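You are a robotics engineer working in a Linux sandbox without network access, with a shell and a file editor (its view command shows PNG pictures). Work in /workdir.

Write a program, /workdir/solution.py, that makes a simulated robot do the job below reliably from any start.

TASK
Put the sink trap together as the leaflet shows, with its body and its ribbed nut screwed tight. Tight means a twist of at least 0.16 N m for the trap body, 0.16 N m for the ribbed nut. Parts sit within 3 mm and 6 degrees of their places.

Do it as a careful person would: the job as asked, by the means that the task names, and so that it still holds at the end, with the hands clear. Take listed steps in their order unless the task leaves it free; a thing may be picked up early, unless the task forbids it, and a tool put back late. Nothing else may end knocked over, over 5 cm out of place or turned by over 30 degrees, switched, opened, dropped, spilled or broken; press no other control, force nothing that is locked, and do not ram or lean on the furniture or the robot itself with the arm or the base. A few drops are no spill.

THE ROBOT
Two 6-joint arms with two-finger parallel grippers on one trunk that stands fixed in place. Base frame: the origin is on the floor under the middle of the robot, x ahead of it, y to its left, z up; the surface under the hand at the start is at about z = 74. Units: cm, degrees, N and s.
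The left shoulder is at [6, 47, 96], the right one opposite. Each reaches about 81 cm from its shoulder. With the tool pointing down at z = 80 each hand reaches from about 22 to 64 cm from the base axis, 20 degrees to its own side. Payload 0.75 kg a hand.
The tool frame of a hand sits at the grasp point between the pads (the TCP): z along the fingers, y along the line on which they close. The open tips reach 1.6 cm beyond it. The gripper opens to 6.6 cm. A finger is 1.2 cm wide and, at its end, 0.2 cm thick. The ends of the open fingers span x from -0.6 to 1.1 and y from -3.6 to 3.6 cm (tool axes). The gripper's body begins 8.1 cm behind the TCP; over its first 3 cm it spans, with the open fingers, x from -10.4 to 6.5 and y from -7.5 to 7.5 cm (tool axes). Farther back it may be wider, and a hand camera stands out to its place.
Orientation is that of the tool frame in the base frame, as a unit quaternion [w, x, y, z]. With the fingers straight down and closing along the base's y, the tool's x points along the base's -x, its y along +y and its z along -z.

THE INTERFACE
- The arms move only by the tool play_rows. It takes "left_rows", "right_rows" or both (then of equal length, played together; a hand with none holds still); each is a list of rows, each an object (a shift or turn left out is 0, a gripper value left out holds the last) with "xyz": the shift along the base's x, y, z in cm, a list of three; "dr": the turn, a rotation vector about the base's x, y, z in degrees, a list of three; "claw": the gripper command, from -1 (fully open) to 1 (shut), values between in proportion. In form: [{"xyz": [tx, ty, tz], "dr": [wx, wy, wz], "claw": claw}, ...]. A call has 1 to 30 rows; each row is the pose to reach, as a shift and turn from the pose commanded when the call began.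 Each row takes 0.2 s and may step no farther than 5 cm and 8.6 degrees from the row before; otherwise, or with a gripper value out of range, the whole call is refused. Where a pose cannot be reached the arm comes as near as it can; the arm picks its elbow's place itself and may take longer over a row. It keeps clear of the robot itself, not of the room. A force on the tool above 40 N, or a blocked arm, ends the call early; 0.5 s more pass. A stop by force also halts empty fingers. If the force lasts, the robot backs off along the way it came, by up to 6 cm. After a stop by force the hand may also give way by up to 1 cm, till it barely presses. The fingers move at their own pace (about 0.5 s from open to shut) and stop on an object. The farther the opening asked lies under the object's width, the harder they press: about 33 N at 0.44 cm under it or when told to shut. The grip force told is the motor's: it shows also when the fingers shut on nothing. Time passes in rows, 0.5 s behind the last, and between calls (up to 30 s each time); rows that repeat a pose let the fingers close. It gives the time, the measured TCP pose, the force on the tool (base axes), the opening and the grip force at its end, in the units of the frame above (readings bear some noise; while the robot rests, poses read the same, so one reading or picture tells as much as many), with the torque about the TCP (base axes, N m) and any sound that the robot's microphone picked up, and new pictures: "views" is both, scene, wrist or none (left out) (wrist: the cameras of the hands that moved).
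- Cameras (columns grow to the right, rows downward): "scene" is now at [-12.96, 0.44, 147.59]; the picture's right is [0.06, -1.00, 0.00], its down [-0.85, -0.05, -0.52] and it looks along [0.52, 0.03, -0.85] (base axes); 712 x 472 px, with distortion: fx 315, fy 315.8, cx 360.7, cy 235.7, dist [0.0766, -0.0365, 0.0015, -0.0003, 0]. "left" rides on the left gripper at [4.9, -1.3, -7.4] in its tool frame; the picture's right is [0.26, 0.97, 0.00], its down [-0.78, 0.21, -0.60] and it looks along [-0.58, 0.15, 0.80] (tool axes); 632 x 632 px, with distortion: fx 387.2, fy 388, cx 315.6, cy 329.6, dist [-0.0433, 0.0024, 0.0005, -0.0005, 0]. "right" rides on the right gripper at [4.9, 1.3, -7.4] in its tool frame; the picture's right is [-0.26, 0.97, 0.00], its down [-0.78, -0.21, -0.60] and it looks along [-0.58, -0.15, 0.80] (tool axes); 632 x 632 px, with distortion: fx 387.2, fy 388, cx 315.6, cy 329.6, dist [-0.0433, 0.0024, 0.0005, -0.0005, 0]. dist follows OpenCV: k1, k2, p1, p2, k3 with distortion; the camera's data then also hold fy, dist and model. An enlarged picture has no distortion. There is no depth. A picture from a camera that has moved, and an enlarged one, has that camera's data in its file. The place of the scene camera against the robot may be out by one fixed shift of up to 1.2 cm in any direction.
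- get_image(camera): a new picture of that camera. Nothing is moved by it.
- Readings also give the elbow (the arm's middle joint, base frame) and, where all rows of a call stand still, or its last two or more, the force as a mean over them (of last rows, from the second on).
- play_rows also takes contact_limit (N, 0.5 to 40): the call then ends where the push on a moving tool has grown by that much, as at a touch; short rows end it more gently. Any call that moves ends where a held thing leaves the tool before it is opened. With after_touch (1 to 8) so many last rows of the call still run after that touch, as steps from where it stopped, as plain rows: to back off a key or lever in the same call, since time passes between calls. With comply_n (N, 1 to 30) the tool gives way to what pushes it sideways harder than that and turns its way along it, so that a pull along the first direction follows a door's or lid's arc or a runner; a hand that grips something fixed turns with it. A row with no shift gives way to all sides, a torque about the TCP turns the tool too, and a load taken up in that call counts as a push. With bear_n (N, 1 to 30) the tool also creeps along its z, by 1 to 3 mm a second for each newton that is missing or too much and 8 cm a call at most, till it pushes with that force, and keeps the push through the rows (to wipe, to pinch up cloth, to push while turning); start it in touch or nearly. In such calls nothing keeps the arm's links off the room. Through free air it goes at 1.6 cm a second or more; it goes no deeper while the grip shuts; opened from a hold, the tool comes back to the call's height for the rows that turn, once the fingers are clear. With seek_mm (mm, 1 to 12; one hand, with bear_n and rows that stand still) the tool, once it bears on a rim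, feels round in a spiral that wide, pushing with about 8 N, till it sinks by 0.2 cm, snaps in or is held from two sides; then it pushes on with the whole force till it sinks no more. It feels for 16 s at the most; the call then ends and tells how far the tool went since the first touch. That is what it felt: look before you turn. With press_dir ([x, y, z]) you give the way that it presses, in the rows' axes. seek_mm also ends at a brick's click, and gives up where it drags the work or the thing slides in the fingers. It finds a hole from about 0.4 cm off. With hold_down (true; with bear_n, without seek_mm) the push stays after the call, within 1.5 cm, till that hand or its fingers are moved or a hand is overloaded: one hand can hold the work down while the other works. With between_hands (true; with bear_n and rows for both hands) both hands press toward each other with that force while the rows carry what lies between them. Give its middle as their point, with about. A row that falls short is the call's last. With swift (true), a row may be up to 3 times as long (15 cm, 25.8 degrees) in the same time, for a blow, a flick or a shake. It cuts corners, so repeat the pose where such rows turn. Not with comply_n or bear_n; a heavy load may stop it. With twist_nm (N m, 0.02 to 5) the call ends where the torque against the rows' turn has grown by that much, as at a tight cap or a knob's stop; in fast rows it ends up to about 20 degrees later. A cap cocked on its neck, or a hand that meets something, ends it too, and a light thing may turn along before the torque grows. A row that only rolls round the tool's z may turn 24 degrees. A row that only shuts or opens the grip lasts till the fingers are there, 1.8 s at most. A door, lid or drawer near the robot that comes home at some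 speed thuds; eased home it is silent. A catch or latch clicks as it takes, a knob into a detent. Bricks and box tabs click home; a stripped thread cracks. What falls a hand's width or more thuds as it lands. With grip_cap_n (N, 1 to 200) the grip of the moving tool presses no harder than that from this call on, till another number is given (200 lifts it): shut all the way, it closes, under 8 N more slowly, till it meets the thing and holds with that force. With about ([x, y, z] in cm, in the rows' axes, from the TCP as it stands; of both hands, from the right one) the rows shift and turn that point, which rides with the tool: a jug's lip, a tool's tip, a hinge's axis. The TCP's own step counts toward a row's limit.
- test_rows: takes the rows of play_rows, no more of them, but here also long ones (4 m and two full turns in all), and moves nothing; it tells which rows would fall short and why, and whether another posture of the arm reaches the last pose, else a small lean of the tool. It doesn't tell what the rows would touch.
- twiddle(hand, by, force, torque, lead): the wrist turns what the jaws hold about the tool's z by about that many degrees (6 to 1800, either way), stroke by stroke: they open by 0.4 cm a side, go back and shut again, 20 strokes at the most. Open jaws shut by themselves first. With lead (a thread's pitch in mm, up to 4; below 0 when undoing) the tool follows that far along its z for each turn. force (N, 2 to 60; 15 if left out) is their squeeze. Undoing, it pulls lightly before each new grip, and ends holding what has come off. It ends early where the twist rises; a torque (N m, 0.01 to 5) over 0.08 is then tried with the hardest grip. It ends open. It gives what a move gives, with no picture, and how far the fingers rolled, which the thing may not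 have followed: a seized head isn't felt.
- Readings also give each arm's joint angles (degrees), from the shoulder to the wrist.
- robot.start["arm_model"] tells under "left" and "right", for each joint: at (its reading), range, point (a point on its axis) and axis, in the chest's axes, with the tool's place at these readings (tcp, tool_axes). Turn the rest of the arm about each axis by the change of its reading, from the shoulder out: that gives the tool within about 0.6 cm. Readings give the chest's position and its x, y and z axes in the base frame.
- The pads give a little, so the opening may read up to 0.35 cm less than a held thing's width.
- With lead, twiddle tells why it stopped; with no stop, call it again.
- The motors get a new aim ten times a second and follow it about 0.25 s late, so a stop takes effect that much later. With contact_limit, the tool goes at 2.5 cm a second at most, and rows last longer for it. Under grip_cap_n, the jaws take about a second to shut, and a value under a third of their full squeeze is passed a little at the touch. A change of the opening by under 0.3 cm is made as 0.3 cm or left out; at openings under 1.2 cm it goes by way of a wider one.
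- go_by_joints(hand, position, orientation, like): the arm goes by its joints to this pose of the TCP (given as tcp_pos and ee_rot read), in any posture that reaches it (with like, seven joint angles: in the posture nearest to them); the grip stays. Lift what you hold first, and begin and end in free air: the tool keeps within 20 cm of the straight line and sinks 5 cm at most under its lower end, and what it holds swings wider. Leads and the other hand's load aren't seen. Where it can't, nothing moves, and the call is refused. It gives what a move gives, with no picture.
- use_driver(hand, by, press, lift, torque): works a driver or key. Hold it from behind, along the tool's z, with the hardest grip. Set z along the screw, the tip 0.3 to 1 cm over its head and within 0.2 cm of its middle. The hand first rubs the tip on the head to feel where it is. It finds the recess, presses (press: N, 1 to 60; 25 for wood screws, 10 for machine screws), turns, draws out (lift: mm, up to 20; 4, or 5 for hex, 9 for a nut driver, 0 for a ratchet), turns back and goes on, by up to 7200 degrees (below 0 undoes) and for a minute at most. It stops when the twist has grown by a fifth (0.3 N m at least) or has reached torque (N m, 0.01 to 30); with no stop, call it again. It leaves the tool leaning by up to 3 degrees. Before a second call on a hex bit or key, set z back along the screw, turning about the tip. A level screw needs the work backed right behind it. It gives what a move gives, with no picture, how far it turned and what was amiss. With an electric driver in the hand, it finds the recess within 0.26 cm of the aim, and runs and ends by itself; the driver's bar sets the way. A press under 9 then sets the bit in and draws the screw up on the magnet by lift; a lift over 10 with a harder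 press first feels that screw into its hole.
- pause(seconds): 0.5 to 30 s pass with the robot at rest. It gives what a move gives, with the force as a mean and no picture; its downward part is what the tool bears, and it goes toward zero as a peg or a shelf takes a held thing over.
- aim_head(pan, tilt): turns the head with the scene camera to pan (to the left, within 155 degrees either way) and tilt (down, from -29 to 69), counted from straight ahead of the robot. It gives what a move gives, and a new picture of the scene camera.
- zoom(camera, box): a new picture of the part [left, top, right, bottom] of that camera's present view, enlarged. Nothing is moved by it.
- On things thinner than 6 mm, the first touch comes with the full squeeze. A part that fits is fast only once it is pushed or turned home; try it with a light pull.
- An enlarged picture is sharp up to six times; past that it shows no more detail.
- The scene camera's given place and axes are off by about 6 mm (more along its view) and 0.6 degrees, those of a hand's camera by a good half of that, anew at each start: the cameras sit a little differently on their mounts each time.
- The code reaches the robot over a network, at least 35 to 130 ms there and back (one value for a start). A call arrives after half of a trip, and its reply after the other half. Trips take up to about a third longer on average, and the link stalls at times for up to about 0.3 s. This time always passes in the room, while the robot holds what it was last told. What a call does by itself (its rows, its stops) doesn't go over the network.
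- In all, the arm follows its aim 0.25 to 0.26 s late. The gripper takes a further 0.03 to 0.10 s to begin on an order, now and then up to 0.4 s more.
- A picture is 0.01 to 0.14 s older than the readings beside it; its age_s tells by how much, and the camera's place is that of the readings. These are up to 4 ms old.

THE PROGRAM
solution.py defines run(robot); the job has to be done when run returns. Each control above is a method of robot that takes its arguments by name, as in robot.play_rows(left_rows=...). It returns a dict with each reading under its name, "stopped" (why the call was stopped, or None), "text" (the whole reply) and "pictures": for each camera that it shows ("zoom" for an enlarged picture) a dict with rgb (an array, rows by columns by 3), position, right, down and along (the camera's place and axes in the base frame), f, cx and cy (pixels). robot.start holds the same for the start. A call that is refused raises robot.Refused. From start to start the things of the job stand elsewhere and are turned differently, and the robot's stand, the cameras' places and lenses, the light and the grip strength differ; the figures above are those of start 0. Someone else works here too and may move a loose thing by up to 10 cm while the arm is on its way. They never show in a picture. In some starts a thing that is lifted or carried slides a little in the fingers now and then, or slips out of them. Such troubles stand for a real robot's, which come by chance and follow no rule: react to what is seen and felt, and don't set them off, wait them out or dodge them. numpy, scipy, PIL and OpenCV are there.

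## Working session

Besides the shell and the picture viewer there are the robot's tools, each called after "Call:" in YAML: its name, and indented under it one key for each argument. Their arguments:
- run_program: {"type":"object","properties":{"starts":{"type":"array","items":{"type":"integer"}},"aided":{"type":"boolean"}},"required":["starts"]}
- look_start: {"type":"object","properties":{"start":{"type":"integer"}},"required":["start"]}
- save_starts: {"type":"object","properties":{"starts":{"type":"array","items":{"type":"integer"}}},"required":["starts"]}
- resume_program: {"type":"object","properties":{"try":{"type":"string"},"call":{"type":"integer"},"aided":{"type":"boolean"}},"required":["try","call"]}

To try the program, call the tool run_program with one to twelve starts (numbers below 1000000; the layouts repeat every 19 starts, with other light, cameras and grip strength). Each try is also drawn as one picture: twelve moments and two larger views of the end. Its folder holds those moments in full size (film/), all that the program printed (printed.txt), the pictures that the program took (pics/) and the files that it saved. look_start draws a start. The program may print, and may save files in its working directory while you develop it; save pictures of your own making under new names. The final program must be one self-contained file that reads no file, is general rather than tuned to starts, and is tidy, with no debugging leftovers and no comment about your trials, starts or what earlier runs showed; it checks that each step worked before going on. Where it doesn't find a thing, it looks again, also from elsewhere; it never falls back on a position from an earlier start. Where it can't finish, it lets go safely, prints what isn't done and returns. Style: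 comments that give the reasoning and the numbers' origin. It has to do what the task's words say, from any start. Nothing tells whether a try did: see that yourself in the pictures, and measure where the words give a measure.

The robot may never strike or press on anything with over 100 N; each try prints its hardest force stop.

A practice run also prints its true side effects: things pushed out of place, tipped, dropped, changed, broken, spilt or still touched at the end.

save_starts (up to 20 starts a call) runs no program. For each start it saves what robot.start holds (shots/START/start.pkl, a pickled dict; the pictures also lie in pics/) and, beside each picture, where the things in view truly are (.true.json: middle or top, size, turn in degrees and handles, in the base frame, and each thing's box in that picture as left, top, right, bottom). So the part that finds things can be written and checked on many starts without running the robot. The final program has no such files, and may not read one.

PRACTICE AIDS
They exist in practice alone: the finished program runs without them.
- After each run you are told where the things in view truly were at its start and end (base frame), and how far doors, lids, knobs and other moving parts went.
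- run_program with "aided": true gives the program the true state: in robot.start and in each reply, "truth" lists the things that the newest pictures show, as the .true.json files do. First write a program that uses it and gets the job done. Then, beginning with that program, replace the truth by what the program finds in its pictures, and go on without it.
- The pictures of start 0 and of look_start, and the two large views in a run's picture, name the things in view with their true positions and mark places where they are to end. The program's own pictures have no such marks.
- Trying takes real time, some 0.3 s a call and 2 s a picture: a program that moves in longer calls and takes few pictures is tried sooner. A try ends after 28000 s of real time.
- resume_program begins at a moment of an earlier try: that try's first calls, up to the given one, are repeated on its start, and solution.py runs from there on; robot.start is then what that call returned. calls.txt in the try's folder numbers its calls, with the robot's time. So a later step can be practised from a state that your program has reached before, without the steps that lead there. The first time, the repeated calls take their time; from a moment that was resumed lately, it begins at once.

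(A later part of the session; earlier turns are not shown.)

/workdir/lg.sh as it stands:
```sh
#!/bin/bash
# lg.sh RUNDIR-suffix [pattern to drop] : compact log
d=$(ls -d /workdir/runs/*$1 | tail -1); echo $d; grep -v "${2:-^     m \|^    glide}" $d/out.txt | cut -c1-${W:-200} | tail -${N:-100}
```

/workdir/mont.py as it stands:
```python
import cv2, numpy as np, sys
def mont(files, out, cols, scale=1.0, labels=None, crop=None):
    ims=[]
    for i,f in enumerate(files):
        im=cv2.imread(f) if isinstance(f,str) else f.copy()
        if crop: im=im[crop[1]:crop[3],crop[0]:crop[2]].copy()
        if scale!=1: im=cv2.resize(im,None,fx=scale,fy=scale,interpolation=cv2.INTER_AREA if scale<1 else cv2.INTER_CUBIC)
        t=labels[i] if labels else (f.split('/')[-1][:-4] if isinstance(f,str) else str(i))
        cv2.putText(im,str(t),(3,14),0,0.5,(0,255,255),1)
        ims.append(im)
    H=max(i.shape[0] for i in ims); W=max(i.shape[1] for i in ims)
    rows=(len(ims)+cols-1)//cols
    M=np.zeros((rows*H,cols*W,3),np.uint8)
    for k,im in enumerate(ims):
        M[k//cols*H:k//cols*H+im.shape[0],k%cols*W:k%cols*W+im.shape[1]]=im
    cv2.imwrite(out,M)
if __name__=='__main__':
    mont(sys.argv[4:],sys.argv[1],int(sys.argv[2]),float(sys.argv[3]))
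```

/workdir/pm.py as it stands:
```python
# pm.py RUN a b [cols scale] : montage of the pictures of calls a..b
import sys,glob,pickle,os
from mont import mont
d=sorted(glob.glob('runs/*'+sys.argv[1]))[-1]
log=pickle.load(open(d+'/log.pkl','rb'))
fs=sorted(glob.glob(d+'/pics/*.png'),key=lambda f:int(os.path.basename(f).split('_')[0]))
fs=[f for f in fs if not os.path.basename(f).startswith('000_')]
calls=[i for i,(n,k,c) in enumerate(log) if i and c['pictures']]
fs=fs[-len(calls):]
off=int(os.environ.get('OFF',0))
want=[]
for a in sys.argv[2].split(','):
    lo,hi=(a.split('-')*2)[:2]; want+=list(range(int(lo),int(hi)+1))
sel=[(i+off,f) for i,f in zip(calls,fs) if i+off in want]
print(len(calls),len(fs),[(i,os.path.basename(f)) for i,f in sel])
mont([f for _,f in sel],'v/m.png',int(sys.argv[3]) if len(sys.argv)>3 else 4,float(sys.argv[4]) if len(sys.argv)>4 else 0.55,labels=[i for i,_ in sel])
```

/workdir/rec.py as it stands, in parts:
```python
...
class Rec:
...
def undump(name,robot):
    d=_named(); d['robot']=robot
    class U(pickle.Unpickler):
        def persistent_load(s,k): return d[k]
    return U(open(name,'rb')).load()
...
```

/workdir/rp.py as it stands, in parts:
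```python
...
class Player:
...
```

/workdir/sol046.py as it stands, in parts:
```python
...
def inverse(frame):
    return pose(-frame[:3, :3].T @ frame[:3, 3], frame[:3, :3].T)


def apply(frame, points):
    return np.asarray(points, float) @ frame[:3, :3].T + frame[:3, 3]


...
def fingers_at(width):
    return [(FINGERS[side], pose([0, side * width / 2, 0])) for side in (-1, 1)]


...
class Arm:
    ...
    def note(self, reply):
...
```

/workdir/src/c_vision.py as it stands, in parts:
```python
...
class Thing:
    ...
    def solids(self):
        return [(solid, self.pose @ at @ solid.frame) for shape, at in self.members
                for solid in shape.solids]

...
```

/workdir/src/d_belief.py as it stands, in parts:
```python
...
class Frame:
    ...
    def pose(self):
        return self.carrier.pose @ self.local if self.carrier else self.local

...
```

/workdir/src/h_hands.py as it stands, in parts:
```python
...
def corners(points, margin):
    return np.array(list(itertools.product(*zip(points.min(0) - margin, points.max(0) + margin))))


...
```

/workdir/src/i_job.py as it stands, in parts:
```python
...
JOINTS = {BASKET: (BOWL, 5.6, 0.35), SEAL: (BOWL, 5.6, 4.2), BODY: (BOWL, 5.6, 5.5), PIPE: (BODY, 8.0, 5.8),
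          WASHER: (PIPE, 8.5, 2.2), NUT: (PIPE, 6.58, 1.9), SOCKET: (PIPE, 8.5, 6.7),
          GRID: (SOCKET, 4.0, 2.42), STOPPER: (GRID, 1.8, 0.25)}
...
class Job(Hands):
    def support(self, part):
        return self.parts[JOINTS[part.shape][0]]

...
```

Call:
run_program:
  starts: [68,64,50,30,26,12,87,83,78,80,85,91]
  aided: true

```text
start 68: the program ran to its end; ended at 1600 s after 852 calls; force stops 0; side effects: none; picture: runs/050_start68/film.png
truly, at the start (base frame, cm): dirt basket middle [30.4, 18.8, 78.2], turned 14.0 degrees; trap seal middle [29.5, 11.5, 75.8], turned -90.0 degrees; inlet pipe middle [45.9, 7.8, 79.0], turned 69.0 degrees; pipe washer middle [29.5, -18.5, 75.9], turned -90.0 degrees; waste socket middle [45.2, -11.8, 76.8], turned 132.0 degrees; waste grid middle [34.3, -1.3, 75.7], turned 8.0 degrees; waste stopper middle [41.4, -22.5, 76.4], turned -151.0 degrees; trap body middle [55.7, 29.9, 77.2], turned 23.0 degrees; ribbed nut middle [35.0, -31.3, 75.9], turned -108.0 degrees; trap bowl middle [42.0, -3.5, 77.6], turned -90.0 degrees; prep board middle [38.0, -3.5, 74.8], turned -90.0 degrees; leaflet middle [69.1, -2.8, 87.3], turned -93.0 degrees
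truly, at the end (base frame, cm): inlet pipe middle [25.7, -9.6, 89.4], turned 28.0 degrees; waste socket middle [25.6, -9.6, 93.9], turned 147.0 degrees; waste grid middle [25.6, -9.6, 95.2], turned 12.0 degrees; waste stopper middle [25.6, -9.6, 96.2], turned 28.0 degrees; trap body middle [26.4, -10.9, 83.4], turned -62.0 degrees; ribbed nut middle [25.7, -9.6, 87.3], turned 62.0 degrees; trap bowl middle [25.7, -9.6, 77.6], turned -179.0 degrees
To fit the seal: the seal isn't in its place.
To fit the seal: the seal isn't in its place.
To fit the body: the left arm was stopped (stopped in row 8 (left hand): the held thing left the tool; the commanded pose is now the measured one).
To fit the washer: the right arm was stopped (stopped in row 3 (right hand): the held thing left the tool; the commanded pose is now the measured one).
left: [] twists [0.42, 0.39] calls 852 t 1600.3 real 2206

start 64: the program ran to its end; ended at 1369 s after 743 calls; force stops 0; side effects: none; picture: runs/050_start64/film.png
truly, at the start (base frame, cm): dirt basket middle [42.5, 31.5, 78.2], turned -172.0 degrees; trap seal middle [29.5, 16.5, 75.8], turned -90.0 degrees; inlet pipe middle [31.1, 6.2, 79.0], turned -109.0 degrees; pipe washer middle [29.5, -13.5, 75.9], turned -90.0 degrees; waste socket middle [41.6, -7.5, 76.8], turned -117.0 degrees; waste grid middle [46.1, -27.4, 75.7], turned -132.0 degrees; waste stopper middle [34.8, -24.7, 76.4], turned -126.0 degrees; trap body middle [51.2, 38.6, 77.4], turned 83.0 degrees; ribbed nut middle [30.3, -39.1, 75.9], turned 147.0 degrees; trap bowl middle [42.0, 1.5, 77.6], turned -90.0 degrees; prep board middle [38.0, 1.5, 74.8], turned -90.0 degrees; leaflet middle [66.5, -8.0, 87.3], turned -92.0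 degrees
truly, at the end (base frame, cm): inlet pipe middle [25.6, -5.3, 89.4], turned 14.0 degrees; waste socket middle [25.6, -5.2, 93.9], turned -98.0 degrees; waste grid middle [25.5, -5.2, 95.2], turned 116.0 degrees; waste stopper middle [25.5, -5.2, 96.2], turned 119.0 degrees; trap body middle [25.7, -6.7, 83.4], turned -84.0 degrees; ribbed nut middle [25.6, -5.3, 87.3], turned 31.0 degrees; trap bowl middle [25.6, -5.3, 77.6], turned 11.0 degrees
left: [] twists [0.32, 0.34] calls 743 t 1368.9 real 1995

start 50: the program ran to its end; ended at 1192 s after 670 calls; force stops 0; side effects: none; picture: runs/050_start50/film.png
truly, at the start (base frame, cm): dirt basket middle [57.5, 32.8, 78.2], turned 48.0 degrees; trap seal middle [34.5, 16.5, 75.8], turned -90.0 degrees; inlet pipe middle [54.4, 11.7, 79.0], turned 135.0 degrees; pipe washer middle [34.5, -13.5, 75.9], turned -90.0 degrees; waste socket middle [48.8, -8.8, 76.8], turned 100.0 degrees; waste grid middle [43.2, -40.6, 75.7], turned -14.0 degrees; waste stopper middle [35.7, -20.7, 76.4], turned 91.0 degrees; trap body middle [45.3, 23.2, 77.4], turned 86.0 degrees; ribbed nut middle [48.0, -31.0, 75.9], turned 5.0 degrees; trap bowl middle [47.0, 1.5, 77.6], turned -90.0 degrees; prep board middle [43.0, 1.5, 74.8], turned -90.0 degrees; leaflet middle [74.2, 5.0, 87.3], turned -86.0 degrees
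truly, at the end (base frame, cm): inlet pipe middle [30.6, -1.5, 89.4], turned 90.0 degrees; pipe washer middle [30.6, -1.5, 87.7], turned -86.0 degrees; waste socket middle [30.6, -1.5, 93.9], turned 126.0 degrees; waste grid middle [30.5, -1.5, 95.2], turned -105.0 degrees; waste stopper middle [30.5, -1.5, 96.2], turned -33.0 degrees; trap body middle [29.5, -2.4, 83.4], turned -138.0 degrees; ribbed nut middle [30.5, -1.5, 87.3], turned 176.0 degrees
left: [] twists [0.39, 0.36] calls 670 t 1192.0 real 1795

start 30: the program ran to its end; ended at 1334 s after 693 calls; force stops 0; side effects: none; picture: runs/050_start30/film.png
truly, at the start (base frame, cm): dirt basket middle [30.4, 18.8, 78.2], turned 14.0 degrees; trap seal middle [29.5, 11.5, 75.8], turned -90.0 degrees; inlet pipe middle [45.9, 7.8, 79.0], turned 69.0 degrees; pipe washer middle [29.5, -18.5, 75.9], turned -90.0 degrees; waste socket middle [45.2, -11.8, 76.8], turned 132.0 degrees; waste grid middle [34.3, -1.3, 75.7], turned 8.0 degrees; waste stopper middle [41.4, -22.5, 76.4], turned -151.0 degrees; trap body middle [55.7, 30.0, 77.2], turned 23.0 degrees; ribbed nut middle [35.0, -31.3, 75.9], turned -108.0 degrees; trap bowl middle [42.0, -3.5, 77.6], turned -90.0 degrees; prep board middle [38.0, -3.5, 74.8], turned -90.0 degrees; leaflet middle [69.1, -2.8, 87.3], turned -93.0 degrees
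truly, at the end (base frame, cm): inlet pipe middle [24.9, -10.9, 89.4], turned -76.0 degrees; pipe washer middle [25.0, -10.9, 87.7], turned 149.0 degrees; waste socket middle [24.9, -10.9, 93.9], turned -64.0 degrees; waste grid middle [24.9, -10.9, 95.2], turned -3.0 degrees; waste stopper middle [24.9, -10.9, 96.2], turned 32.0 degrees; trap body middle [26.1, -10.1, 83.4], turned 37.0 degrees; ribbed nut middle [25.0, -10.9, 87.3], turned -43.0 degrees; trap bowl middle [25.0, -11.0, 77.6], turned 9.0 degrees
left: [] twists [0.4, 0.35] calls 693 t 1334.4 real 2087

start 26: the program ran to its end; ended at 1415 s after 713 calls; force stops 0; side effects: none; picture: runs/050_start26/film.png
truly, at the start (base frame, cm): dirt basket middle [42.5, 31.5, 78.2], turned -172.0 degrees; trap seal middle [29.5, 16.5, 75.8], turned -90.0 degrees; inlet pipe middle [31.1, 6.2, 79.0], turned -109.0 degrees; pipe washer middle [29.5, -13.5, 75.9], turned -90.0 degrees; waste socket middle [41.6, -7.5, 76.8], turned -117.0 degrees; waste grid middle [46.1, -27.4, 75.7], turned -132.0 degrees; waste stopper middle [34.8, -24.7, 76.4], turned -126.0 degrees; trap body middle [51.2, 38.6, 77.4], turned 83.0 degrees; ribbed nut middle [30.3, -39.1, 75.9], turned 147.0 degrees; trap bowl middle [42.0, 1.5, 77.6], turned -90.0 degrees; prep board middle [38.0, 1.5, 74.8], turned -90.0 degrees; leaflet middle [66.5, -8.0, 87.3], turned -92.0 degrees
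truly, at the end (base frame, cm): inlet pipe middle [25.0, -4.6, 89.4], turned -34.0 degrees; pipe washer middle [25.0, -4.6, 87.7], turned -159.0 degrees; waste socket middle [25.0, -4.6, 93.9], turned -98.0 degrees; waste grid middle [25.0, -4.6, 95.2], turned 125.0 degrees; waste stopper middle [25.1, -4.6, 96.2], turned 118.0 degrees; trap body middle [23.7, -4.0, 83.4], turned 155.0 degrees; ribbed nut middle [25.0, -4.6, 87.3], turned 6.0 degrees
left: [] twists [0.37, 0.46] calls 713 t 1415.0 real 2080

start 12: the program ran to its end; ended at 1222 s after 671 calls; force stops 0; side effects: none; picture: runs/050_start12/film.png
truly, at the start (base frame, cm): dirt basket middle [57.5, 32.8, 78.2], turned 48.0 degrees; trap seal middle [34.5, 16.5, 75.8], turned -90.0 degrees; inlet pipe middle [54.4, 11.7, 79.0], turned 135.0 degrees; pipe washer middle [34.5, -13.5, 75.9], turned -90.0 degrees; waste socket middle [48.8, -8.8, 76.8], turned 100.0 degrees; waste grid middle [43.2, -40.6, 75.7], turned -14.0 degrees; waste stopper middle [35.7, -20.7, 76.4], turned 91.0 degrees; trap body middle [45.4, 23.2, 77.4], turned 86.0 degrees; ribbed nut middle [48.0, -31.0, 75.9], turned 5.0 degrees; trap bowl middle [47.0, 1.5, 77.6], turned -90.0 degrees; prep board middle [43.0, 1.5, 74.8], turned -90.0 degrees
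truly, at the end (base frame, cm): inlet pipe middle [30.5, -2.2, 89.4], turned 68.0 degrees; pipe washer middle [30.5, -2.2, 87.7], turned -108.0 degrees; waste socket middle [30.5, -2.2, 93.9], turned 117.0 degrees; waste grid middle [30.5, -2.2, 95.2], turned -173.0 degrees; waste stopper middle [30.5, -2.2, 96.2], turned -38.0 degrees; trap body middle [29.2, -2.7, 83.4], turned -158.0 degrees; ribbed nut middle [30.5, -2.1, 87.3], turned 142.0 degrees
left: [] twists [0.36, 0.38] calls 671 t 1221.8 real 1836

start 87: the program ran to its end; ended at 1432 s after 771 calls; force stops 0; side effects: none; picture: runs/050_start87/film.png
truly, at the start (base frame, cm): dirt basket middle [30.4, 18.8, 78.2], turned 14.0 degrees; trap seal middle [29.5, 11.5, 75.8], turned -90.0 degrees; inlet pipe middle [45.9, 7.8, 79.0], turned 69.0 degrees; pipe washer middle [29.5, -18.5, 75.9], turned -90.0 degrees; waste socket middle [45.2, -11.8, 76.8], turned 132.0 degrees; waste grid middle [34.3, -1.3, 75.7], turned 8.0 degrees; waste stopper middle [41.4, -22.5, 76.4], turned -151.0 degrees; trap body middle [55.7, 29.9, 77.2], turned 23.0 degrees; ribbed nut middle [35.0, -31.3, 75.9], turned -108.0 degrees; trap bowl middle [42.0, -3.5, 77.6], turned -90.0 degrees; prep board middle [38.0, -3.5, 74.8], turned -90.0 degrees; leaflet middle [69.1, -2.8, 87.3], turned -93.0 degrees
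truly, at the end (base frame, cm): inlet pipe middle [25.7, -10.5, 89.4], turned -56.0 degrees; waste socket middle [25.7, -10.5, 93.9], turned 105.0 degrees; waste grid middle [25.7, -10.5, 95.2], turned 1.0 degrees; waste stopper middle [25.6, -10.5, 96.2], turned 33.0 degrees; trap body middle [24.9, -9.4, 83.4], turned 126.0 degrees; ribbed nut middle [25.7, -10.5, 87.3], turned -45.0 degrees; trap bowl middle [25.7, -10.5, 77.6], turned 112.0 degrees
To fit the socket: the socket isn't where it was.
left: [] twists [0.33, 0.37] calls 771 t 1431.9 real 2104

start 83: the program ran to its end; ended at 1308 s after 713 calls; force stops 0; side effects: none; picture: runs/050_start83/film.png
truly, at the start (base frame, cm): dirt basket middle [42.5, 31.5, 78.2], turned -172.0 degrees; trap seal middle [29.5, 16.5, 75.8], turned -90.0 degrees; inlet pipe middle [31.1, 6.2, 79.0], turned -109.0 degrees; pipe washer middle [29.5, -13.5, 75.9], turned -90.0 degrees; waste socket middle [41.6, -7.5, 76.8], turned -117.0 degrees; waste grid middle [46.1, -27.4, 75.7], turned -132.0 degrees; waste stopper middle [34.8, -24.7, 76.4], turned -126.0 degrees; trap body middle [51.2, 38.6, 77.4], turned 83.0 degrees; ribbed nut middle [30.3, -39.1, 75.9], turned 147.0 degrees; trap bowl middle [42.0, 1.5, 77.6], turned -90.0 degrees; prep board middle [38.0, 1.5, 74.8], turned -90.0 degrees; leaflet middle [66.5, -8.0, 87.3], turned -92.0 degrees
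truly, at the end (base frame, cm): trap seal middle [25.2, -5.2, 79.2], turned 166.0 degrees; inlet pipe middle [25.2, -5.2, 89.4], turned -28.0 degrees; waste socket middle [25.2, -5.2, 93.9], turned -100.0 degrees; waste grid middle [25.2, -5.3, 95.2], turned 125.0 degrees; waste stopper middle [25.2, -5.3, 96.2], turned 115.0 degrees; trap body middle [23.8, -4.9, 83.4], turned 166.0 degrees; ribbed nut middle [25.2, -5.2, 87.3], turned 2.0 degrees; trap bowl middle [25.2, -5.2, 77.6], turned -27.0 degrees
left: [] twists [0.37, 0.37] calls 713 t 1307.7 real 1952

start 78: the program ran to its end; ended at 1290 s after 692 calls; force stops 0; side effects: none; picture: runs/050_start78/film.png
truly, at the start (base frame, cm): dirt basket middle [39.8, 22.8, 78.2], turned 151.0 degrees; trap seal middle [34.5, 6.5, 75.8], turned -90.0 degrees; inlet pipe middle [56.2, -3.0, 79.0], turned -78.0 degrees; pipe washer middle [34.5, -23.5, 75.9], turned -90.0 degrees; waste socket middle [42.4, -47.5, 76.8], turned -65.0 degrees; waste grid middle [55.4, -38.7, 75.7], turned 102.0 degrees; waste stopper middle [35.2, -14.9, 76.4], turned -168.0 degrees; trap body middle [56.4, 21.6, 77.4], turned -147.0 degrees; ribbed nut middle [43.8, -38.8, 75.9], turned 164.0 degrees; trap bowl middle [47.0, -8.5, 77.6], turned -90.0 degrees; prep board middle [43.0, -8.5, 74.8], turned -90.0 degrees; leaflet middle [70.8, -16.8, 87.3], turned -91.0 degrees
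truly, at the end (base frame, cm): dirt basket middle [30.0, -5.5, 78.6], turned 119.0 degrees; inlet pipe middle [30.0, -5.5, 89.4], turned 177.0 degrees; waste socket middle [30.1, -5.5, 93.9], turned 133.0 degrees; waste grid middle [30.1, -5.5, 95.2], turned 153.0 degrees; waste stopper middle [30.1, -5.5, 96.2], turned 74.0 degrees; trap body middle [30.8, -4.2, 83.4], turned 59.0 degrees; ribbed nut middle [30.0, -5.5, 87.3], turned -133.0 degrees; trap bowl middle [30.0, -5.5, 77.6], turned 89.0 degrees
left: [] twists [0.34, 0.34] calls 692 t 1289.6 real 1978

start 80: the program ran to its end; ended at 1271 s after 721 calls; force stops 0; side effects: none; picture: runs/050_start80/film.png
truly, at the start (base frame, cm): dirt basket middle [37.0, 33.3, 78.2], turned -107.0 degrees; trap seal middle [34.5, 16.5, 75.8], turned -90.0 degrees; inlet pipe middle [43.1, 10.2, 79.0], turned -158.0 degrees; pipe washer middle [34.5, -13.5, 75.9], turned -90.0 degrees; waste socket middle [51.7, -26.4, 76.8], turned 171.0 degrees; waste grid middle [34.0, 1.4, 75.7], turned 83.0 degrees; waste stopper middle [53.9, -8.9, 76.4], turned -10.0 degrees; trap body middle [56.1, 31.9, 77.4], turned 51.0 degrees; ribbed nut middle [44.0, -41.9, 75.8], turned -58.0 degrees; trap bowl middle [47.0, 1.5, 77.6], turned -90.0 degrees; prep board middle [43.0, 1.5, 74.8], turned -90.0 degrees; leaflet middle [72.1, 0.4, 87.3], turned -87.0 degrees
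truly, at the end (base frame, cm): dirt basket middle [42.0, -5.5, 78.6], turned 34.0 degrees; trap seal middle [42.0, -5.5, 79.2], turned 8.0 degrees; inlet pipe middle [42.0, -5.5, 89.4], turned -173.0 degrees; pipe washer middle [42.0, -5.5, 87.7], turned -135.0 degrees; waste socket middle [42.0, -5.5, 93.9], turned -152.0 degrees; waste grid middle [42.0, -5.5, 95.2], turned 100.0 degrees; waste stopper middle [41.9, -5.6, 96.2], turned -53.0 degrees; trap body middle [43.3, -6.2, 83.4], turned -28.0 degrees; ribbed nut middle [42.0, -5.5, 87.3], turned 80.0 degrees
left: [] twists [0.43, 0.35] calls 721 t 1271.0 real 1951

start 85: the program ran to its end; ended at 1250 s after 700 calls; force stops 0; side effects: none; picture: runs/050_start85/film.png
truly, at the start (base frame, cm): dirt basket middle [48.1, 4.7, 78.2], turned -178.0 degrees; trap seal middle [34.5, 11.5, 75.8], turned -90.0 degrees; inlet pipe middle [37.4, 29.5, 79.0], turned -52.0 degrees; pipe washer middle [34.5, -18.5, 75.9], turned -90.0 degrees; waste socket middle [32.7, -36.1, 76.8], turned -147.0 degrees; waste grid middle [34.9, -7.6, 75.7], turned -120.0 degrees; waste stopper middle [57.3, -32.6, 76.4], turned -66.0 degrees; trap body middle [54.3, 29.3, 77.4], turned -180.0 degrees; ribbed nut middle [31.6, -27.5, 75.9], turned -34.0 degrees; trap bowl middle [47.0, -3.5, 77.6], turned -90.0 degrees; prep board middle [43.0, -3.5, 74.8], turned -90.0 degrees; leaflet middle [73.1, 5.5, 87.3], turned -92.0 degrees
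truly, at the end (base frame, cm): trap seal middle [29.6, 2.5, 79.2], turned -133.0 degrees; inlet pipe middle [29.7, 2.5, 89.4], turned 120.0 degrees; pipe washer middle [29.7, 2.5, 87.7], turned -80.0 degrees; waste socket middle [29.7, 2.5, 93.9], turned 121.0 degrees; waste grid middle [29.8, 2.5, 95.2], turned 119.0 degrees; waste stopper middle [29.8, 2.5, 96.2], turned -12.0 degrees; trap body middle [30.5, 3.6, 83.4], turned 53.0 degrees; ribbed nut middle [29.7, 2.5, 87.3], turned -174.0 degrees
To fit the nut: the nut isn't where it was.
left: [] twists [0.38, 0.33] calls 700 t 1250.2 real 1865

start 91: the program ran to its end; ended at 1299 s after 732 calls; force stops 0; side effects: none; picture: runs/050_start91/film.png
truly, at the start (base frame, cm): dirt basket middle [31.0, 16.2, 78.2], turned -174.0 degrees; trap seal middle [34.5, 6.5, 75.8], turned -90.0 degrees; inlet pipe middle [57.2, 26.0, 79.0], turned -11.0 degrees; pipe washer middle [34.5, -23.5, 75.9], turned -90.0 degrees; waste socket middle [54.7, -19.9, 76.8], turned -40.0 degrees; waste grid middle [46.0, -31.7, 75.7], turned 103.0 degrees; waste stopper middle [41.5, -23.2, 76.4], turned 154.0 degrees; trap body middle [53.8, 14.1, 77.4], turned -36.0 degrees; ribbed nut middle [54.2, -6.2, 75.9], turned 15.0 degrees; trap bowl middle [47.0, -8.5, 77.6], turned -90.0 degrees; prep board middle [43.0, -8.5, 74.8], turned -90.0 degrees; leaflet middle [71.3, -3.4, 87.3], turned -89.0 degrees
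truly, at the end (base frame, cm): dirt basket middle [30.0, -6.1, 78.6], turned -74.0 degrees; trap seal middle [30.1, -6.0, 79.2], turned -177.0 degrees; inlet pipe middle [30.1, -6.0, 89.4], turned -121.0 degrees; pipe washer middle [30.1, -6.0, 87.7], turned -142.0 degrees; waste socket middle [30.0, -6.0, 93.9], turned -15.0 degrees; waste grid middle [30.0, -6.0, 95.2], turned -6.0 degrees; waste stopper middle [30.0, -6.0, 96.2], turned 42.0 degrees; trap body middle [28.7, -5.6, 83.4], turned 161.0 degrees; ribbed nut middle [30.0, -6.1, 87.3], turned -17.0 degrees; trap bowl middle [30.0, -6.1, 77.6], turned 58.0 degrees; sugar pot middle [45.5, 66.7, 76.6], turned -125.0 degrees
To fit the seal: the seal isn't in its place.
left: [] twists [0.36, 0.37] calls 732 t 1299.0 real 1983
```

```bash
cd /workdir; cp -r src src_bak_050; N=200 ./lg.sh 050_start68 | sed -n '/fit the seal/,/fit the pipe/p' | cut -c1-190; N=200 ./lg.sh 050_start91 | sed -n '/fit the seal/,/fit the body/p' | cut -c1-190
```

```text
== fit the seal  t 222.6 n 118 (call 118)
  pick seal left cost 0.4 slant 10 q [-53.  28. 111.  -2.  30.   7.] -> [-67.  50.  57.  -1.  64.   6.] [25.8  -8.16 81.13] seal[29.5, 11.5] t0 z75.6
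  held 138 0.26 lean 1.1 seal[29.6, 11.3] t1 z77.5
   aim 143 [ 0.13 -0.13  8.61] lean 0.9 seal[26.1, -8.5] t1 z83.3 bowl[26.2, -8.3] t0 z74.8
   aim 146 [-0.04 -0.17  8.  ] lean 9.4 seal[26.0, -8.3] t9 z82.1 bowl[26.2, -8.3] t0 z74.8
   aim 154 [-0.07 -0.    5.35] lean 9.2 seal[26.1, -8.2] t9 z79.5 bowl[26.2, -8.2] t0 z74.8
  inspect 158 seal True False [ 0.26 -0.07  6.4 ] lean 35.9 seal[26.2, -8.2] t28 z79.9 bowl[26.3, -8.2] t6 z74.7
  TROUBLE 158 the seal isn't in its place
== fit the seal (again)  t 302.7 n 165 (call 165)
  inspect 180 seal True False [-0.17 -0.36  5.12] lean 20.0 seal[25.6, -8.5] t20 z78.5 bowl[26.0, -8.3] t0 z74.8
  inspect 221 seal True False [ 0.02 -0.02  4.84] lean 12.0 seal[25.9, -8.3] t13 z78.8 bowl[25.9, -8.3] t0 z74.8
  TROUBLE 221 the seal isn't in its place
== fit the seal (again)  t 423.3 n 228 (call 228)
  inspect 243 seal True False [0.01 0.01 4.83] lean 12.5 seal[25.9, -8.3] t13 z78.8 bowl[25.9, -8.3] t0 z74.8
  inspect 268 seal True True [-0.05 -0.02  4.2 ] lean 0.5 seal[25.9, -8.3] t0 z79.0 bowl[25.9, -8.3] t0 z74.8
== fit the body  t 515.4 n 269 (call 269)
  pick body left cost 7.0 slant -65 q [ -33.   58.   52.   28.   86. -154.] -> [-51.  54.  61. -68.  79. -67.] [25.48 -8.23 80.31] body[55.7, 29.9] t93 z72.7
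  held 292 3.87 lean 93.3 body[55.8, 29.8] t93 z74.4
  !! 293 play_rows stopped in row 8 (left hand): the held thing left the tool; the commanded pose is now the measured one
  TROUBLE 294 the left arm was stopped (stopped in row 8 (left hand): the held thing left the tool; the commanded pose is now the measured one)
== fit the body (again)  t 571.5 n 300 (call 300)
  search 306 body[56.95 29.65] l83
  inspect 314 seal True True [-0.03  0.    4.21] lean 0.1 seal[25.9, -8.3] t0 z79.0 bowl[25.9, -8.3] t0 z74.8
  pick body left cost 3.0 slant -35 q [ -43.   57.   64.   48.   79. -121.] -> [-74.  30.  89.  18.  28. 152.] [25.48 -8.2  80.33] body[56.8, 25.2] t83 z72.6
  held 333 3.87 lean 84.2 body[56.9, 25.1] t83 z74.7
   aim 340 [-0.23 -0.07  8.2 ] lean 1.0 body[27.2, -7.9] t0 z82.9 bowl[25.9, -8.3] t0 z74.8
   aim 346 [-0.19  0.13  5.82] lean 0.4 body[27.4, -7.8] t0 z80.5 bowl[25.9, -8.3] t0 z74.8
  inspect 355 body True True [-0.02  0.01  5.53] lean 0.4 body[27.4, -8.0] t0 z80.3 bowl[26.0, -8.4] t0 z74.8
== screw the body tight  t 697.1 n 356 (call 356)
  inspect 371 body True True [0.03 0.07 5.5 ] lean 0.2 body[27.4, -8.0] t0 z80.3 bowl[26.0, -8.4] t0 z74.8
  stroke 385 1 0.00 -150:-0.01/5 -150:0.00/28 -91:0.11/25 -30:0.07/18 29:0.13/24 90:0.03/25 150:0.03/22 150:0.03/2 150:0.03/3
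  inspect 388 body True True [ 0.02 -0.02  5.25] lean 0.1 body[26.2, -7.2] t0 z80.1 bowl[25.9, -8.6] t0 z74.8
  stroke 405 1 0.00 -150:0.03/7 -150:-0.09/28 -90:0.09/19 -30:0.05/24 29:0.09/23 89:0.09/25 149:0.03/25 149:-0.01/2 149:-0.01/3
  inspect 408 body True True [-0.    0.02  5.01] lean 0.4 body[24.8, -7.7] t0 z79.8 bowl[25.8, -8.7] t0 z74.8
  stroke 425 1 0.00 -150:-0.04/9 -150:0.00/28 -91:0.08/23 -31:0.11/22 29:0.07/26 90:0.05/24 149:0.03/24 149:0.01/1 149:0.05/2
  inspect 428 body True True [0.   0.   4.75] lean 0.3 body[24.4, -9.2] t0 z79.6 bowl[25.8, -8.8] t0 z74.8
  stroke 449 1 0.42 -150:0.03/11 -150:-0.04/28 -90:0.09/21 -30:0.10/21 29:0.13/23 88:-0.01/4 88:0.04/1 88:0.01/2 88:0.04/24 92:0.41/24 98:0.43/24 98:-0.07/2 98:-0.06/3
  inspect 452 body True True [0.01 0.01 4.57] lean 0.3 body[26.8, -10.2] t0 z79.4 bowl[25.8, -9.1] t0 z74.8
== fit the pipe  t 904.0 n 456 (call 456)
== fit the seal  t 208.7 n 120 (call 120)
  pick seal left cost 0.4 slant 10 q [-59.  38.  92.   2.  40.  -6.] -> [-67.  46.  64.  -0.  60.   2.] [30.71 -4.68 81.1 ] seal[34.5, 6.5] t0 z75.6
  held 139 0.26 lean 8.5 seal[34.5, 6.4] t9 z77.4
   aim 143 [-0.12  0.03  9.15] lean 0.3 seal[31.1, -4.4] t1 z83.8 bowl[31.1, -4.5] t0 z74.8
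   aim 146 [-0.04 -0.04  8.1 ] lean 9.3 seal[31.1, -4.5] t9 z82.2 bowl[31.1, -4.5] t0 z74.8
   aim 155 [ 0.   -0.07  5.3 ] lean 9.5 seal[31.0, -4.5] t10 z79.4 bowl[31.1, -4.5] t0 z74.8
  inspect 159 seal True False [ 0.16 -0.48  7.03] lean 28.5 seal[30.8, -4.5] t28 z80.0 bowl[30.9, -4.6] t7 z74.6
  TROUBLE 159 the seal isn't in its place
== fit the seal (again)  t 278.4 n 166 (call 166)
  inspect 178 seal True False [-0.43  0.43  5.21] lean 19.6 seal[32.0, -4.3] t20 z78.7 bowl[31.3, -4.5] t0 z74.8
  pick seal right cost 1.0 slant 10 q [57. 43. 71. 12. 71.  9.] -> [63. 31. 92.  0. 47. -1.] [30.87 -4.77 81.08] seal[32.0, -4.3] t20 z78.7
  held 193 0.23 lean 19.5 seal[31.9, -4.4] t20 z82.3
   aim 198 [ 0.02 -0.07  9.01] lean 0.3 seal[31.4, -4.5] t0 z83.8 bowl[31.3, -4.5] t0 z74.8
   aim 201 [ 0.06 -0.03  8.17] lean 9.3 seal[31.4, -4.5] t9 z82.3 bowl[31.3, -4.5] t0 z74.8
   aim 211 [-0.05  0.02  5.5 ] lean 9.0 seal[31.2, -4.5] t9 z79.7 bowl[31.3, -4.5] t0 z74.8
  inspect 215 seal True True [-0.02 -0.04  4.19] lean 0.2 seal[31.2, -4.5] t0 z79.0 bowl[31.3, -4.5] t0 z74.8
  inspect 232 seal True True [-0.02 -0.04  4.18] lean 0.2 seal[31.2, -4.5] t0 z79.0 bowl[31.3, -4.5] t0 z74.8
== fit the body  t 387.3 n 233 (call 233)
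```

```bash
cd /workdir && for k in seal washer; do echo $k; for f in runs/04[89]*/out.txt runs/050*/out.txt; do echo -n "${f:5:11} "; sed -n "/== fit the $k/,/== fit the [bn][ou][dt]/p" $f | grep "inspect [0-9]* $k\|TROUBLE" | awk '{ if ($1=="TROUBLE") printf "T "; else { for(i=1;i<=NF;i++) if($i=="lean") l=$(i+1); for(i=1;i<=NF;i++) if($i ~ /^t[0-9]+$/) {t=$i; z=$(i+1); break}; printf "%s/%s l%s %s %s | ", substr($4,1,1),substr($5,1,1),l,t,z} }'; echo; done; done
```

```text
seal
048_start23 T/T l0.6 t0 z79.0 | T/T l0.3 t0 z79.0 | 
048_start24 T/T l0.2 t0 z79.0 | T/T l0.7 t0 z79.0 | 
048_start26 T/T l0.1 t0 z79.0 | T/T l0.1 t0 z79.0 | 
048_start27 T/T l4.1 t10 z78.9 | T/T l0.2 t0 z79.0 | 
048_start28 T/T l0.2 t0 z79.0 | T/T l0.2 t0 z79.0 | 
048_start29 T/T l0.3 t0 z79.0 | T/T l0.3 t0 z79.0 | 
048_start30 T/F l11.0 t11 z78.8 | F/F l0.7 t0 z79.0 | T T/T l0.1 t0 z79.0 | T 
048_start31 T/F l10.3 t10 z79.0 | T/T l0.5 t0 z79.0 | 
048_start33 T/F l10.2 t10 z78.9 | T/T l1.0 t0 z79.0 | 
048_start34 T/T l0.1 t0 z79.0 | T/T l0.2 t0 z79.0 | 
048_start35 T/T l0.5 t0 z79.0 | T/T l0.4 t0 z79.0 | 
048_start37 T/F l13.4 t13 z78.9 | T/T l1.1 t0 z79.0 | 
049_start48 T/F l28.7 t28 z79.7 | T T/F l18.6 t19 z78.6 | T/T l0.2 t0 z79.0 | 
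049_start49 T/F l12.4 t13 z78.8 | T/T l0.3 t0 z79.0 | 
049_start50 T/F l11.3 t12 z78.8 | T/T l1.4 t0 z79.0 | 
049_start51 T/T l0.2 t0 z79.0 | T/T l0.6 t0 z79.0 | 
049_start55 T/T l0.1 t0 z79.0 | T/T l0.1 t0 z79.0 | 
049_start58 T/T l0.0 t0 z79.0 | T/T l0.4 t0 z79.0 | 
049_start59 T/F l11.1 t11 z78.8 | T/T l0.2 t0 z79.0 | 
049_start60 T/T l4.2 t11 z78.8 | T/T l0.7 t0 z79.0 | 
049_start63 T/F l10.7 t11 z78.8 | T/T l0.2 t0 z79.0 | 
049_start64 T/T l0.3 t0 z79.0 | T/T l0.3 t0 z79.0 | 
049_start68 T/F l12.3 t13 z78.8 | T/T l0.3 t0 z79.0 | 
049_start76 T/F l10.2 t10 z78.8 | T/T l0.3 t0 z79.0 | 
050_start12 T/T l2.6 t10 z78.8 | T/T l0.6 t0 z79.0 | 
050_start26 T/F l11.3 t12 z78.8 | T/T l0.3 t0 z79.0 | 
050_start30 T/T l0.4 t0 z79.0 | T/T l0.4 t0 z79.0 | 
050_start50 T/F l10.9 t11 z78.8 | T/T l0.1 t0 z79.0 | 
050_start64 T/T l0.4 t0 z79.0 | T/T l0.2 t0 z79.0 | 
050_start68 T/F l35.9 t28 z79.9 | T T/F l20.0 t20 z78.5 | T/F l12.0 t13 z78.8 | T T/F l12.5 t13 z78.8 | T/T l0.5 t0 z79.0 | 
050_start78 T/T l0.6 t0 z79.0 | T/T l0.1 t0 z79.0 | 
050_start80 T/T l0.5 t0 z79.0 | T/T l0.3 t0 z79.0 | 
050_start83 T/T l0.4 t0 z79.0 | T/T l0.5 t0 z79.0 | 
050_start85 T/T l0.0 t0 z79.0 | T/T l0.0 t0 z79.0 | 
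050_start87 T/T l0.4 t0 z79.0 | T/T l0.6 t0 z79.0 | 
050_start91 T/F l28.5 t28 z80.0 | T T/F l19.6 t20 z78.7 | T/T l0.2 t0 z79.0 | T/T l0.2 t0 z79.0 | 
washer
048_start23 T/F l10.0 t11 z89.1 | T/T l0.2 t0 z87.4 | 
048_start24 T/T l0.8 t0 z87.4 | 
048_start26 T/T l1.1 t0 z87.4 | 
048_start27 T/T l0.3 t0 z87.4 | 
048_start28 T/T l0.7 t0 z87.4 | 
048_start29 T/T l0.2 t0 z87.4 | 
048_start30 
048_start31 T/T l0.9 t0 z87.4 | 
048_start33 T/T l0.3 t0 z87.4 | 
048_start34 T/T l0.2 t0 z87.4 | 
048_start35 T/F l10.1 t11 z92.5 | T/T l0.6 t0 z87.4 | 
048_start37 T/F l8.1 t9 z92.6 | T/T l0.4 t0 z87.4 | 
049_start48 T/T l1.7 t0 z87.4 | 
049_start49 T T/T l2.5 t0 z87.4 | 
049_start50 T T T T T T T T 
049_start51 T/T l0.3 t0 z87.4 | 
049_start55 T/T l1.8 t0 z87.4 | 
049_start58 T/T l1.7 t0 z87.4 | 
049_start59 T/T l1.3 t0 z87.4 | 
049_start60 T/T l1.4 t0 z87.4 | 
049_start63 T/T l1.5 t0 z87.4 | 
049_start64 
049_start68 
049_start76 T/T l0.8 t0 z87.4 | 
050_start12 T/T l0.4 t0 z87.4 | 
050_start26 T/T l1.7 t0 z87.4 | 
050_start30 T/T l0.8 t0 z87.4 | 
050_start50 T/T l0.1 t0 z87.4 | 
050_start64 T/F l10.2 t9 z92.5 | T/T l0.1 t0 z87.4 | 
050_start68 T T/T l0.9 t0 z87.4 | 
050_start78 T/T l0.5 t0 z87.4 | 
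050_start80 T/T l0.1 t0 z87.4 | 
050_start83 T/T l1.0 t0 z87.4 | 
050_start85 T/T l1.0 t0 z87.4 | 
050_start87 T/F l12.4 t11 z92.4 | T/T l0.5 t0 z87.4 | 
050_start91 T/T l1.7 t0 z87.4 | 
```

```bash
cd /workdir && cat > t29.py <<'E'
from t20 import *
name=sys.argv[1]
for d in sorted(sum([glob.glob('runs/'+a) for a in sys.argv[2:]],[])):
    fs=sorted(glob.glob(d+'/insp_*_%s.pkl'%name))
    if not fs: continue
    p=Player(d); W,part,cams,k=undump(fs[0],Rec(p))
    arm=cams[0].carrier
    # the last call that opened
    j=max(i for i in range(k) if p.log[i][0]=='play_rows' and 'claw' in p.log[i][1].get(arm.side+'_rows',[{}])[0])
    i=max(i for i in range(j) if 'left_ee_rot' in p.log[i][2])
    out=[]
    for q in (i,j):
        arm.note(p.log[q][2]); sup=W.support(part); back=inverse(sup.pose); entry=JOINTS[part.shape][1]
        tips=[apply(back@arm.pose@at,s.solids[0].corners[:4]) for s,at in fingers_at(arm.width)]
        inner=min(tips,key=lambda t:np.hypot(*t.mean(0)[:2]))
        out.append('low %.2f r %.2f..%.2f f %s w %.2f'%(inner[:,2].min()-entry,np.hypot(inner[:,0],inner[:,1]).min(),np.hypot(inner[:,0],inner[:,1]).max(),arm.force.round(0),arm.width))
    res=[l for l in open(d+'/out.txt') if 'inspect' in l and ' %s '%name in l][0]
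    print(d[-11:],' | '.join(out),'ring z %.2f'%part.local[2,3],res.split('] lean')[1][:45].strip())
E
OMP_NUM_THREADS=1 python3 t29.py seal '048*' '049*' '050*'; python3 pm.py 050_start68 153-158 4 0.6
```

```text
048_start23 low 0.18 r 2.37..2.64 f [-2.  4.  3.] w 0.24 | low 0.04 r 1.82..2.08 f [-5.  7.  2.] w 1.32 ring z 5.41 0.6 seal[42.2, -3.3] t0 z79.0 bowl[42.3, -3.
048_start24 low 0.22 r 2.39..2.63 f [-2.  2.  3.] w 0.26 | low 0.10 r 1.88..2.12 f [-1.  3.  2.] w 1.37 ring z 5.49 0.2 seal[31.0, 0.6] t0 z79.0 bowl[31.0, 0.6]
048_start26 low 0.31 r 2.37..2.62 f [-4.  7.  1.] w 0.24 | low 0.18 r 1.82..2.06 f [ 1. -4.  0.] w 1.35 ring z 5.47 0.1 seal[26.5, -2.9] t0 z79.0 bowl[26.4, -3.
048_start27 low 0.20 r 2.37..2.60 f [-2.  2.  3.] w 0.27 | low -0.00 r 1.86..2.09 f [ 5. -8.  1.] w 1.38 ring z 5.37 4.1 seal[35.8, -2.4] t10 z78.9 bowl[35.8, -2
048_start28 low 0.15 r 2.34..2.59 f [-2.  4.  2.] w 0.32 | low 0.07 r 1.91..2.17 f [-1.  2. -0.] w 1.29 ring z 5.40 0.2 seal[31.3, 2.2] t0 z79.0 bowl[31.2, 2.2]
048_start29 low 0.35 r 2.41..2.64 f [ 1. -3.  3.] w 0.24 | low 0.23 r 1.85..2.07 f [-1.  2.  2.] w 1.34 ring z 5.55 0.3 seal[40.2, 2.5] t0 z79.0 bowl[40.2, 2.6]
048_start30 low 0.28 r 2.40..2.60 f [-4.  9.  1.] w 0.24 | low 0.17 r 1.90..2.10 f [-2.  6.  2.] w 1.33 ring z 5.49 11.0 seal[26.5, -9.1] t11 z78.8 bowl[26.5, -
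048_start31 low 0.45 r 2.34..2.55 f [-3.  4.  3.] w 0.20 | low 0.35 r 1.83..2.03 f [-4.  6.  1.] w 1.30 ring z 5.43 10.3 seal[32.1, 0.1] t10 z79.0 bowl[32.1, 0.
048_start33 low 0.28 r 2.33..2.58 f [-2.  3.  3.] w 0.30 | low 0.10 r 1.95..2.19 f [ 1. -3.  3.] w 1.29 ring z 5.47 10.2 seal[26.2, -2.9] t10 z78.9 bowl[26.2, -
048_start34 low 0.23 r 2.35..2.56 f [-4.  8.  2.] w 0.29 | low 0.12 r 1.87..2.08 f [-1.  4.  2.] w 1.29 ring z 5.38 0.1 seal[30.7, -4.6] t0 z79.0 bowl[30.8, -4.
048_start35 low 0.16 r 2.38..2.63 f [-6.  9.  3.] w 0.26 | low 0.03 r 2.00..2.24 f [-7.  8.  2.] w 1.36 ring z 5.33 0.5 seal[41.4, 5.1] t0 z79.0 bowl[41.5, 5.1]
048_start37 low 0.07 r 2.36..2.60 f [-6. 11.  2.] w 0.24 | low -0.08 r 1.77..2.03 f [ 2. -4.  0.] w 1.34 ring z 5.28 13.4 seal[30.8, -3.3] t13 z78.9 bowl[30.8, -
049_start48 low 0.11 r 2.36..2.59 f [-6.  8.  2.] w 0.29 | low 0.08 r 2.09..2.28 f [-5.  7.  4.] w 1.38 ring z 5.26 28.7 seal[40.1, 2.5] t28 z79.7 bowl[40.1, 2.
049_start49 low 0.29 r 2.32..2.53 f [ 1. -4.  3.] w 0.25 | low 0.14 r 1.81..2.02 f [ 1. -3.  2.] w 1.35 ring z 5.42 12.4 seal[26.1, -8.2] t13 z78.8 bowl[26.1, -
049_start50 low 0.27 r 2.34..2.59 f [ 0. -0.  3.] w 0.28 | low 0.12 r 1.80..2.07 f [-1.  3.  2.] w 1.40 ring z 5.50 11.3 seal[31.2, -1.0] t12 z78.8 bowl[31.2, -
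049_start51 low 0.28 r 2.36..2.61 f [-3.  3.  3.] w 0.29 | low 0.15 r 1.89..2.14 f [-1.  1.  3.] w 1.40 ring z 5.50 0.2 seal[31.2, -0.1] t0 z79.0 bowl[31.2, -0.
049_start55 low 0.27 r 2.39..2.62 f [ 1. -2.  2.] w 0.28 | low 0.11 r 1.92..2.14 f [-0. -0.  4.] w 1.38 ring z 5.53 0.1 seal[26.3, 4.3] t0 z79.0 bowl[26.3, 4.2]
049_start58 low 0.10 r 2.40..2.65 f [-3.  3.  2.] w 0.26 | low 0.04 r 2.03..2.28 f [-4.  7.  3.] w 1.34 ring z 5.39 0.0 seal[39.9, -2.3] t0 z79.0 bowl[39.9, -2.
049_start59 low 0.28 r 2.37..2.61 f [-3.  6.  2.] w 0.28 | low 0.02 r 1.82..2.09 f [-5. 11.  1.] w 1.40 ring z 5.49 11.1 seal[31.1, -4.1] t11 z78.8 bowl[31.1, -
049_start60 low 0.22 r 2.35..2.60 f [ 1. -3.  4.] w 0.30 | low 0.12 r 1.87..2.14 f [-4.  6. -1.] w 1.29 ring z 5.43 4.2 seal[43.0, 4.7] t11 z78.8 bowl[43.0, 4.7
049_start63 low 0.19 r 2.35..2.61 f [0. 1. 4.] w 0.31 | low 0.02 r 1.86..2.14 f [-1.  1.  3.] w 1.31 ring z 5.45 10.7 seal[31.3, 5.6] t11 z78.8 bowl[31.3, 5.
049_start64 low 0.29 r 2.40..2.62 f [0. 1. 3.] w 0.26 | low 0.12 r 1.88..2.12 f [-2.  4.  2.] w 1.35 ring z 5.55 0.3 seal[27.4, -1.9] t0 z79.0 bowl[27.4, -1.
049_start68 low 0.15 r 2.34..2.55 f [-0.  1.  1.] w 0.23 | low 0.05 r 1.81..2.02 f [-1.  3.  1.] w 1.35 ring z 5.44 12.3 seal[26.1, -8.1] t13 z78.8 bowl[26.2, -
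049_start76 low 0.15 r 2.37..2.61 f [-2.  5.  1.] w 0.25 | low 0.06 r 1.92..2.17 f [-1.  4.  2.] w 1.33 ring z 5.45 10.2 seal[26.1, -2.4] t10 z78.8 bowl[26.0, -
050_start12 low 0.14 r 2.38..2.61 f [-3.  2.  2.] w 0.26 | low -0.01 r 1.99..2.20 f [-0. -1.  2.] w 1.37 ring z 5.36 2.6 seal[31.5, -0.4] t10 z78.8 bowl[31.5, -0
050_start26 low 0.40 r 2.37..2.61 f [-1.  2.  4.] w 0.24 | low 0.27 r 1.83..2.08 f [ 1. -3.  1.] w 1.35 ring z 5.59 11.3 seal[25.9, -3.2] t12 z78.8 bowl[25.9, -
050_start30 low 0.45 r 2.40..2.63 f [-6. 16. -1.] w 0.24 | low 0.35 r 1.89..2.12 f [-2.  6.  1.] w 1.33 ring z 5.59 0.4 seal[26.1, -8.4] t0 z79.0 bowl[26.0, -8.
050_start50 low 0.25 r 2.37..2.61 f [-4.  6.  1.] w 0.24 | low 0.13 r 1.85..2.09 f [-4.  7.  1.] w 1.36 ring z 5.39 10.9 seal[31.4, -0.4] t11 z78.8 bowl[31.4, -
050_start64 low 0.25 r 2.37..2.62 f [-5.  8.  2.] w 0.26 | low 0.15 r 1.84..2.09 f [ 1. -3.  0.] w 1.38 ring z 5.46 0.4 seal[26.1, -3.6] t0 z79.0 bowl[26.1, -3.
050_start68 low 0.08 r 2.34..2.59 f [ 3. -8.  3.] w 0.26 | low 0.02 r 2.11..2.38 f [-1.  5.  3.] w 1.35 ring z 5.35 35.9 seal[26.2, -8.2] t28 z79.9 bowl[26.3, -
050_start78 low 0.24 r 2.35..2.62 f [-3.  6.  1.] w 0.23 | low 0.09 r 1.84..2.13 f [-4.  9.  1.] w 1.32 ring z 5.40 0.6 seal[31.4, -3.9] t0 z79.0 bowl[31.3, -3.
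050_start80 low 0.10 r 2.35..2.60 f [-4.  5.  4.] w 0.26 | low 0.09 r 2.13..2.34 f [-3.  4.  4.] w 1.37 ring z 5.44 0.5 seal[42.7, -4.2] t0 z79.0 bowl[42.8, -4.
050_start83 low 0.29 r 2.36..2.59 f [ 0. -0.  4.] w 0.29 | low 0.15 r 1.88..2.12 f [-1.  3.  3.] w 1.39 ring z 5.50 0.4 seal[26.1, -3.2] t0 z79.0 bowl[26.1, -3.
050_start85 low 0.27 r 2.41..2.63 f [-1.  3.  4.] w 0.24 | low 0.11 r 1.87..2.08 f [ 1. -2.  3.] w 1.33 ring z 5.56 0.0 seal[30.8, 1.4] t0 z79.0 bowl[30.8, 1.4]
050_start87 low 0.41 r 2.30..2.49 f [-2.  5.  1.] w 0.25 | low 0.01 r 1.77..1.97 f [ 1. -4.  1.] w 1.37 ring z 5.57 0.4 seal[26.3, -8.1] t0 z79.0 bowl[26.2, -8.
050_start91 low 0.04 r 2.42..2.66 f [-1.  4.  3.] w 0.23 | low -0.00 r 2.21..2.44 f [-2.  2.  4.] w 1.33 ring z 5.30 28.5 seal[30.8, -4.5] t28 z80.0 bowl[30.9, -
230 230 [(153, '179_zoom.png'), (154, '180_zoom.png'), (157, '183_zoom.png'), (158, '184_zoom.png')]
```

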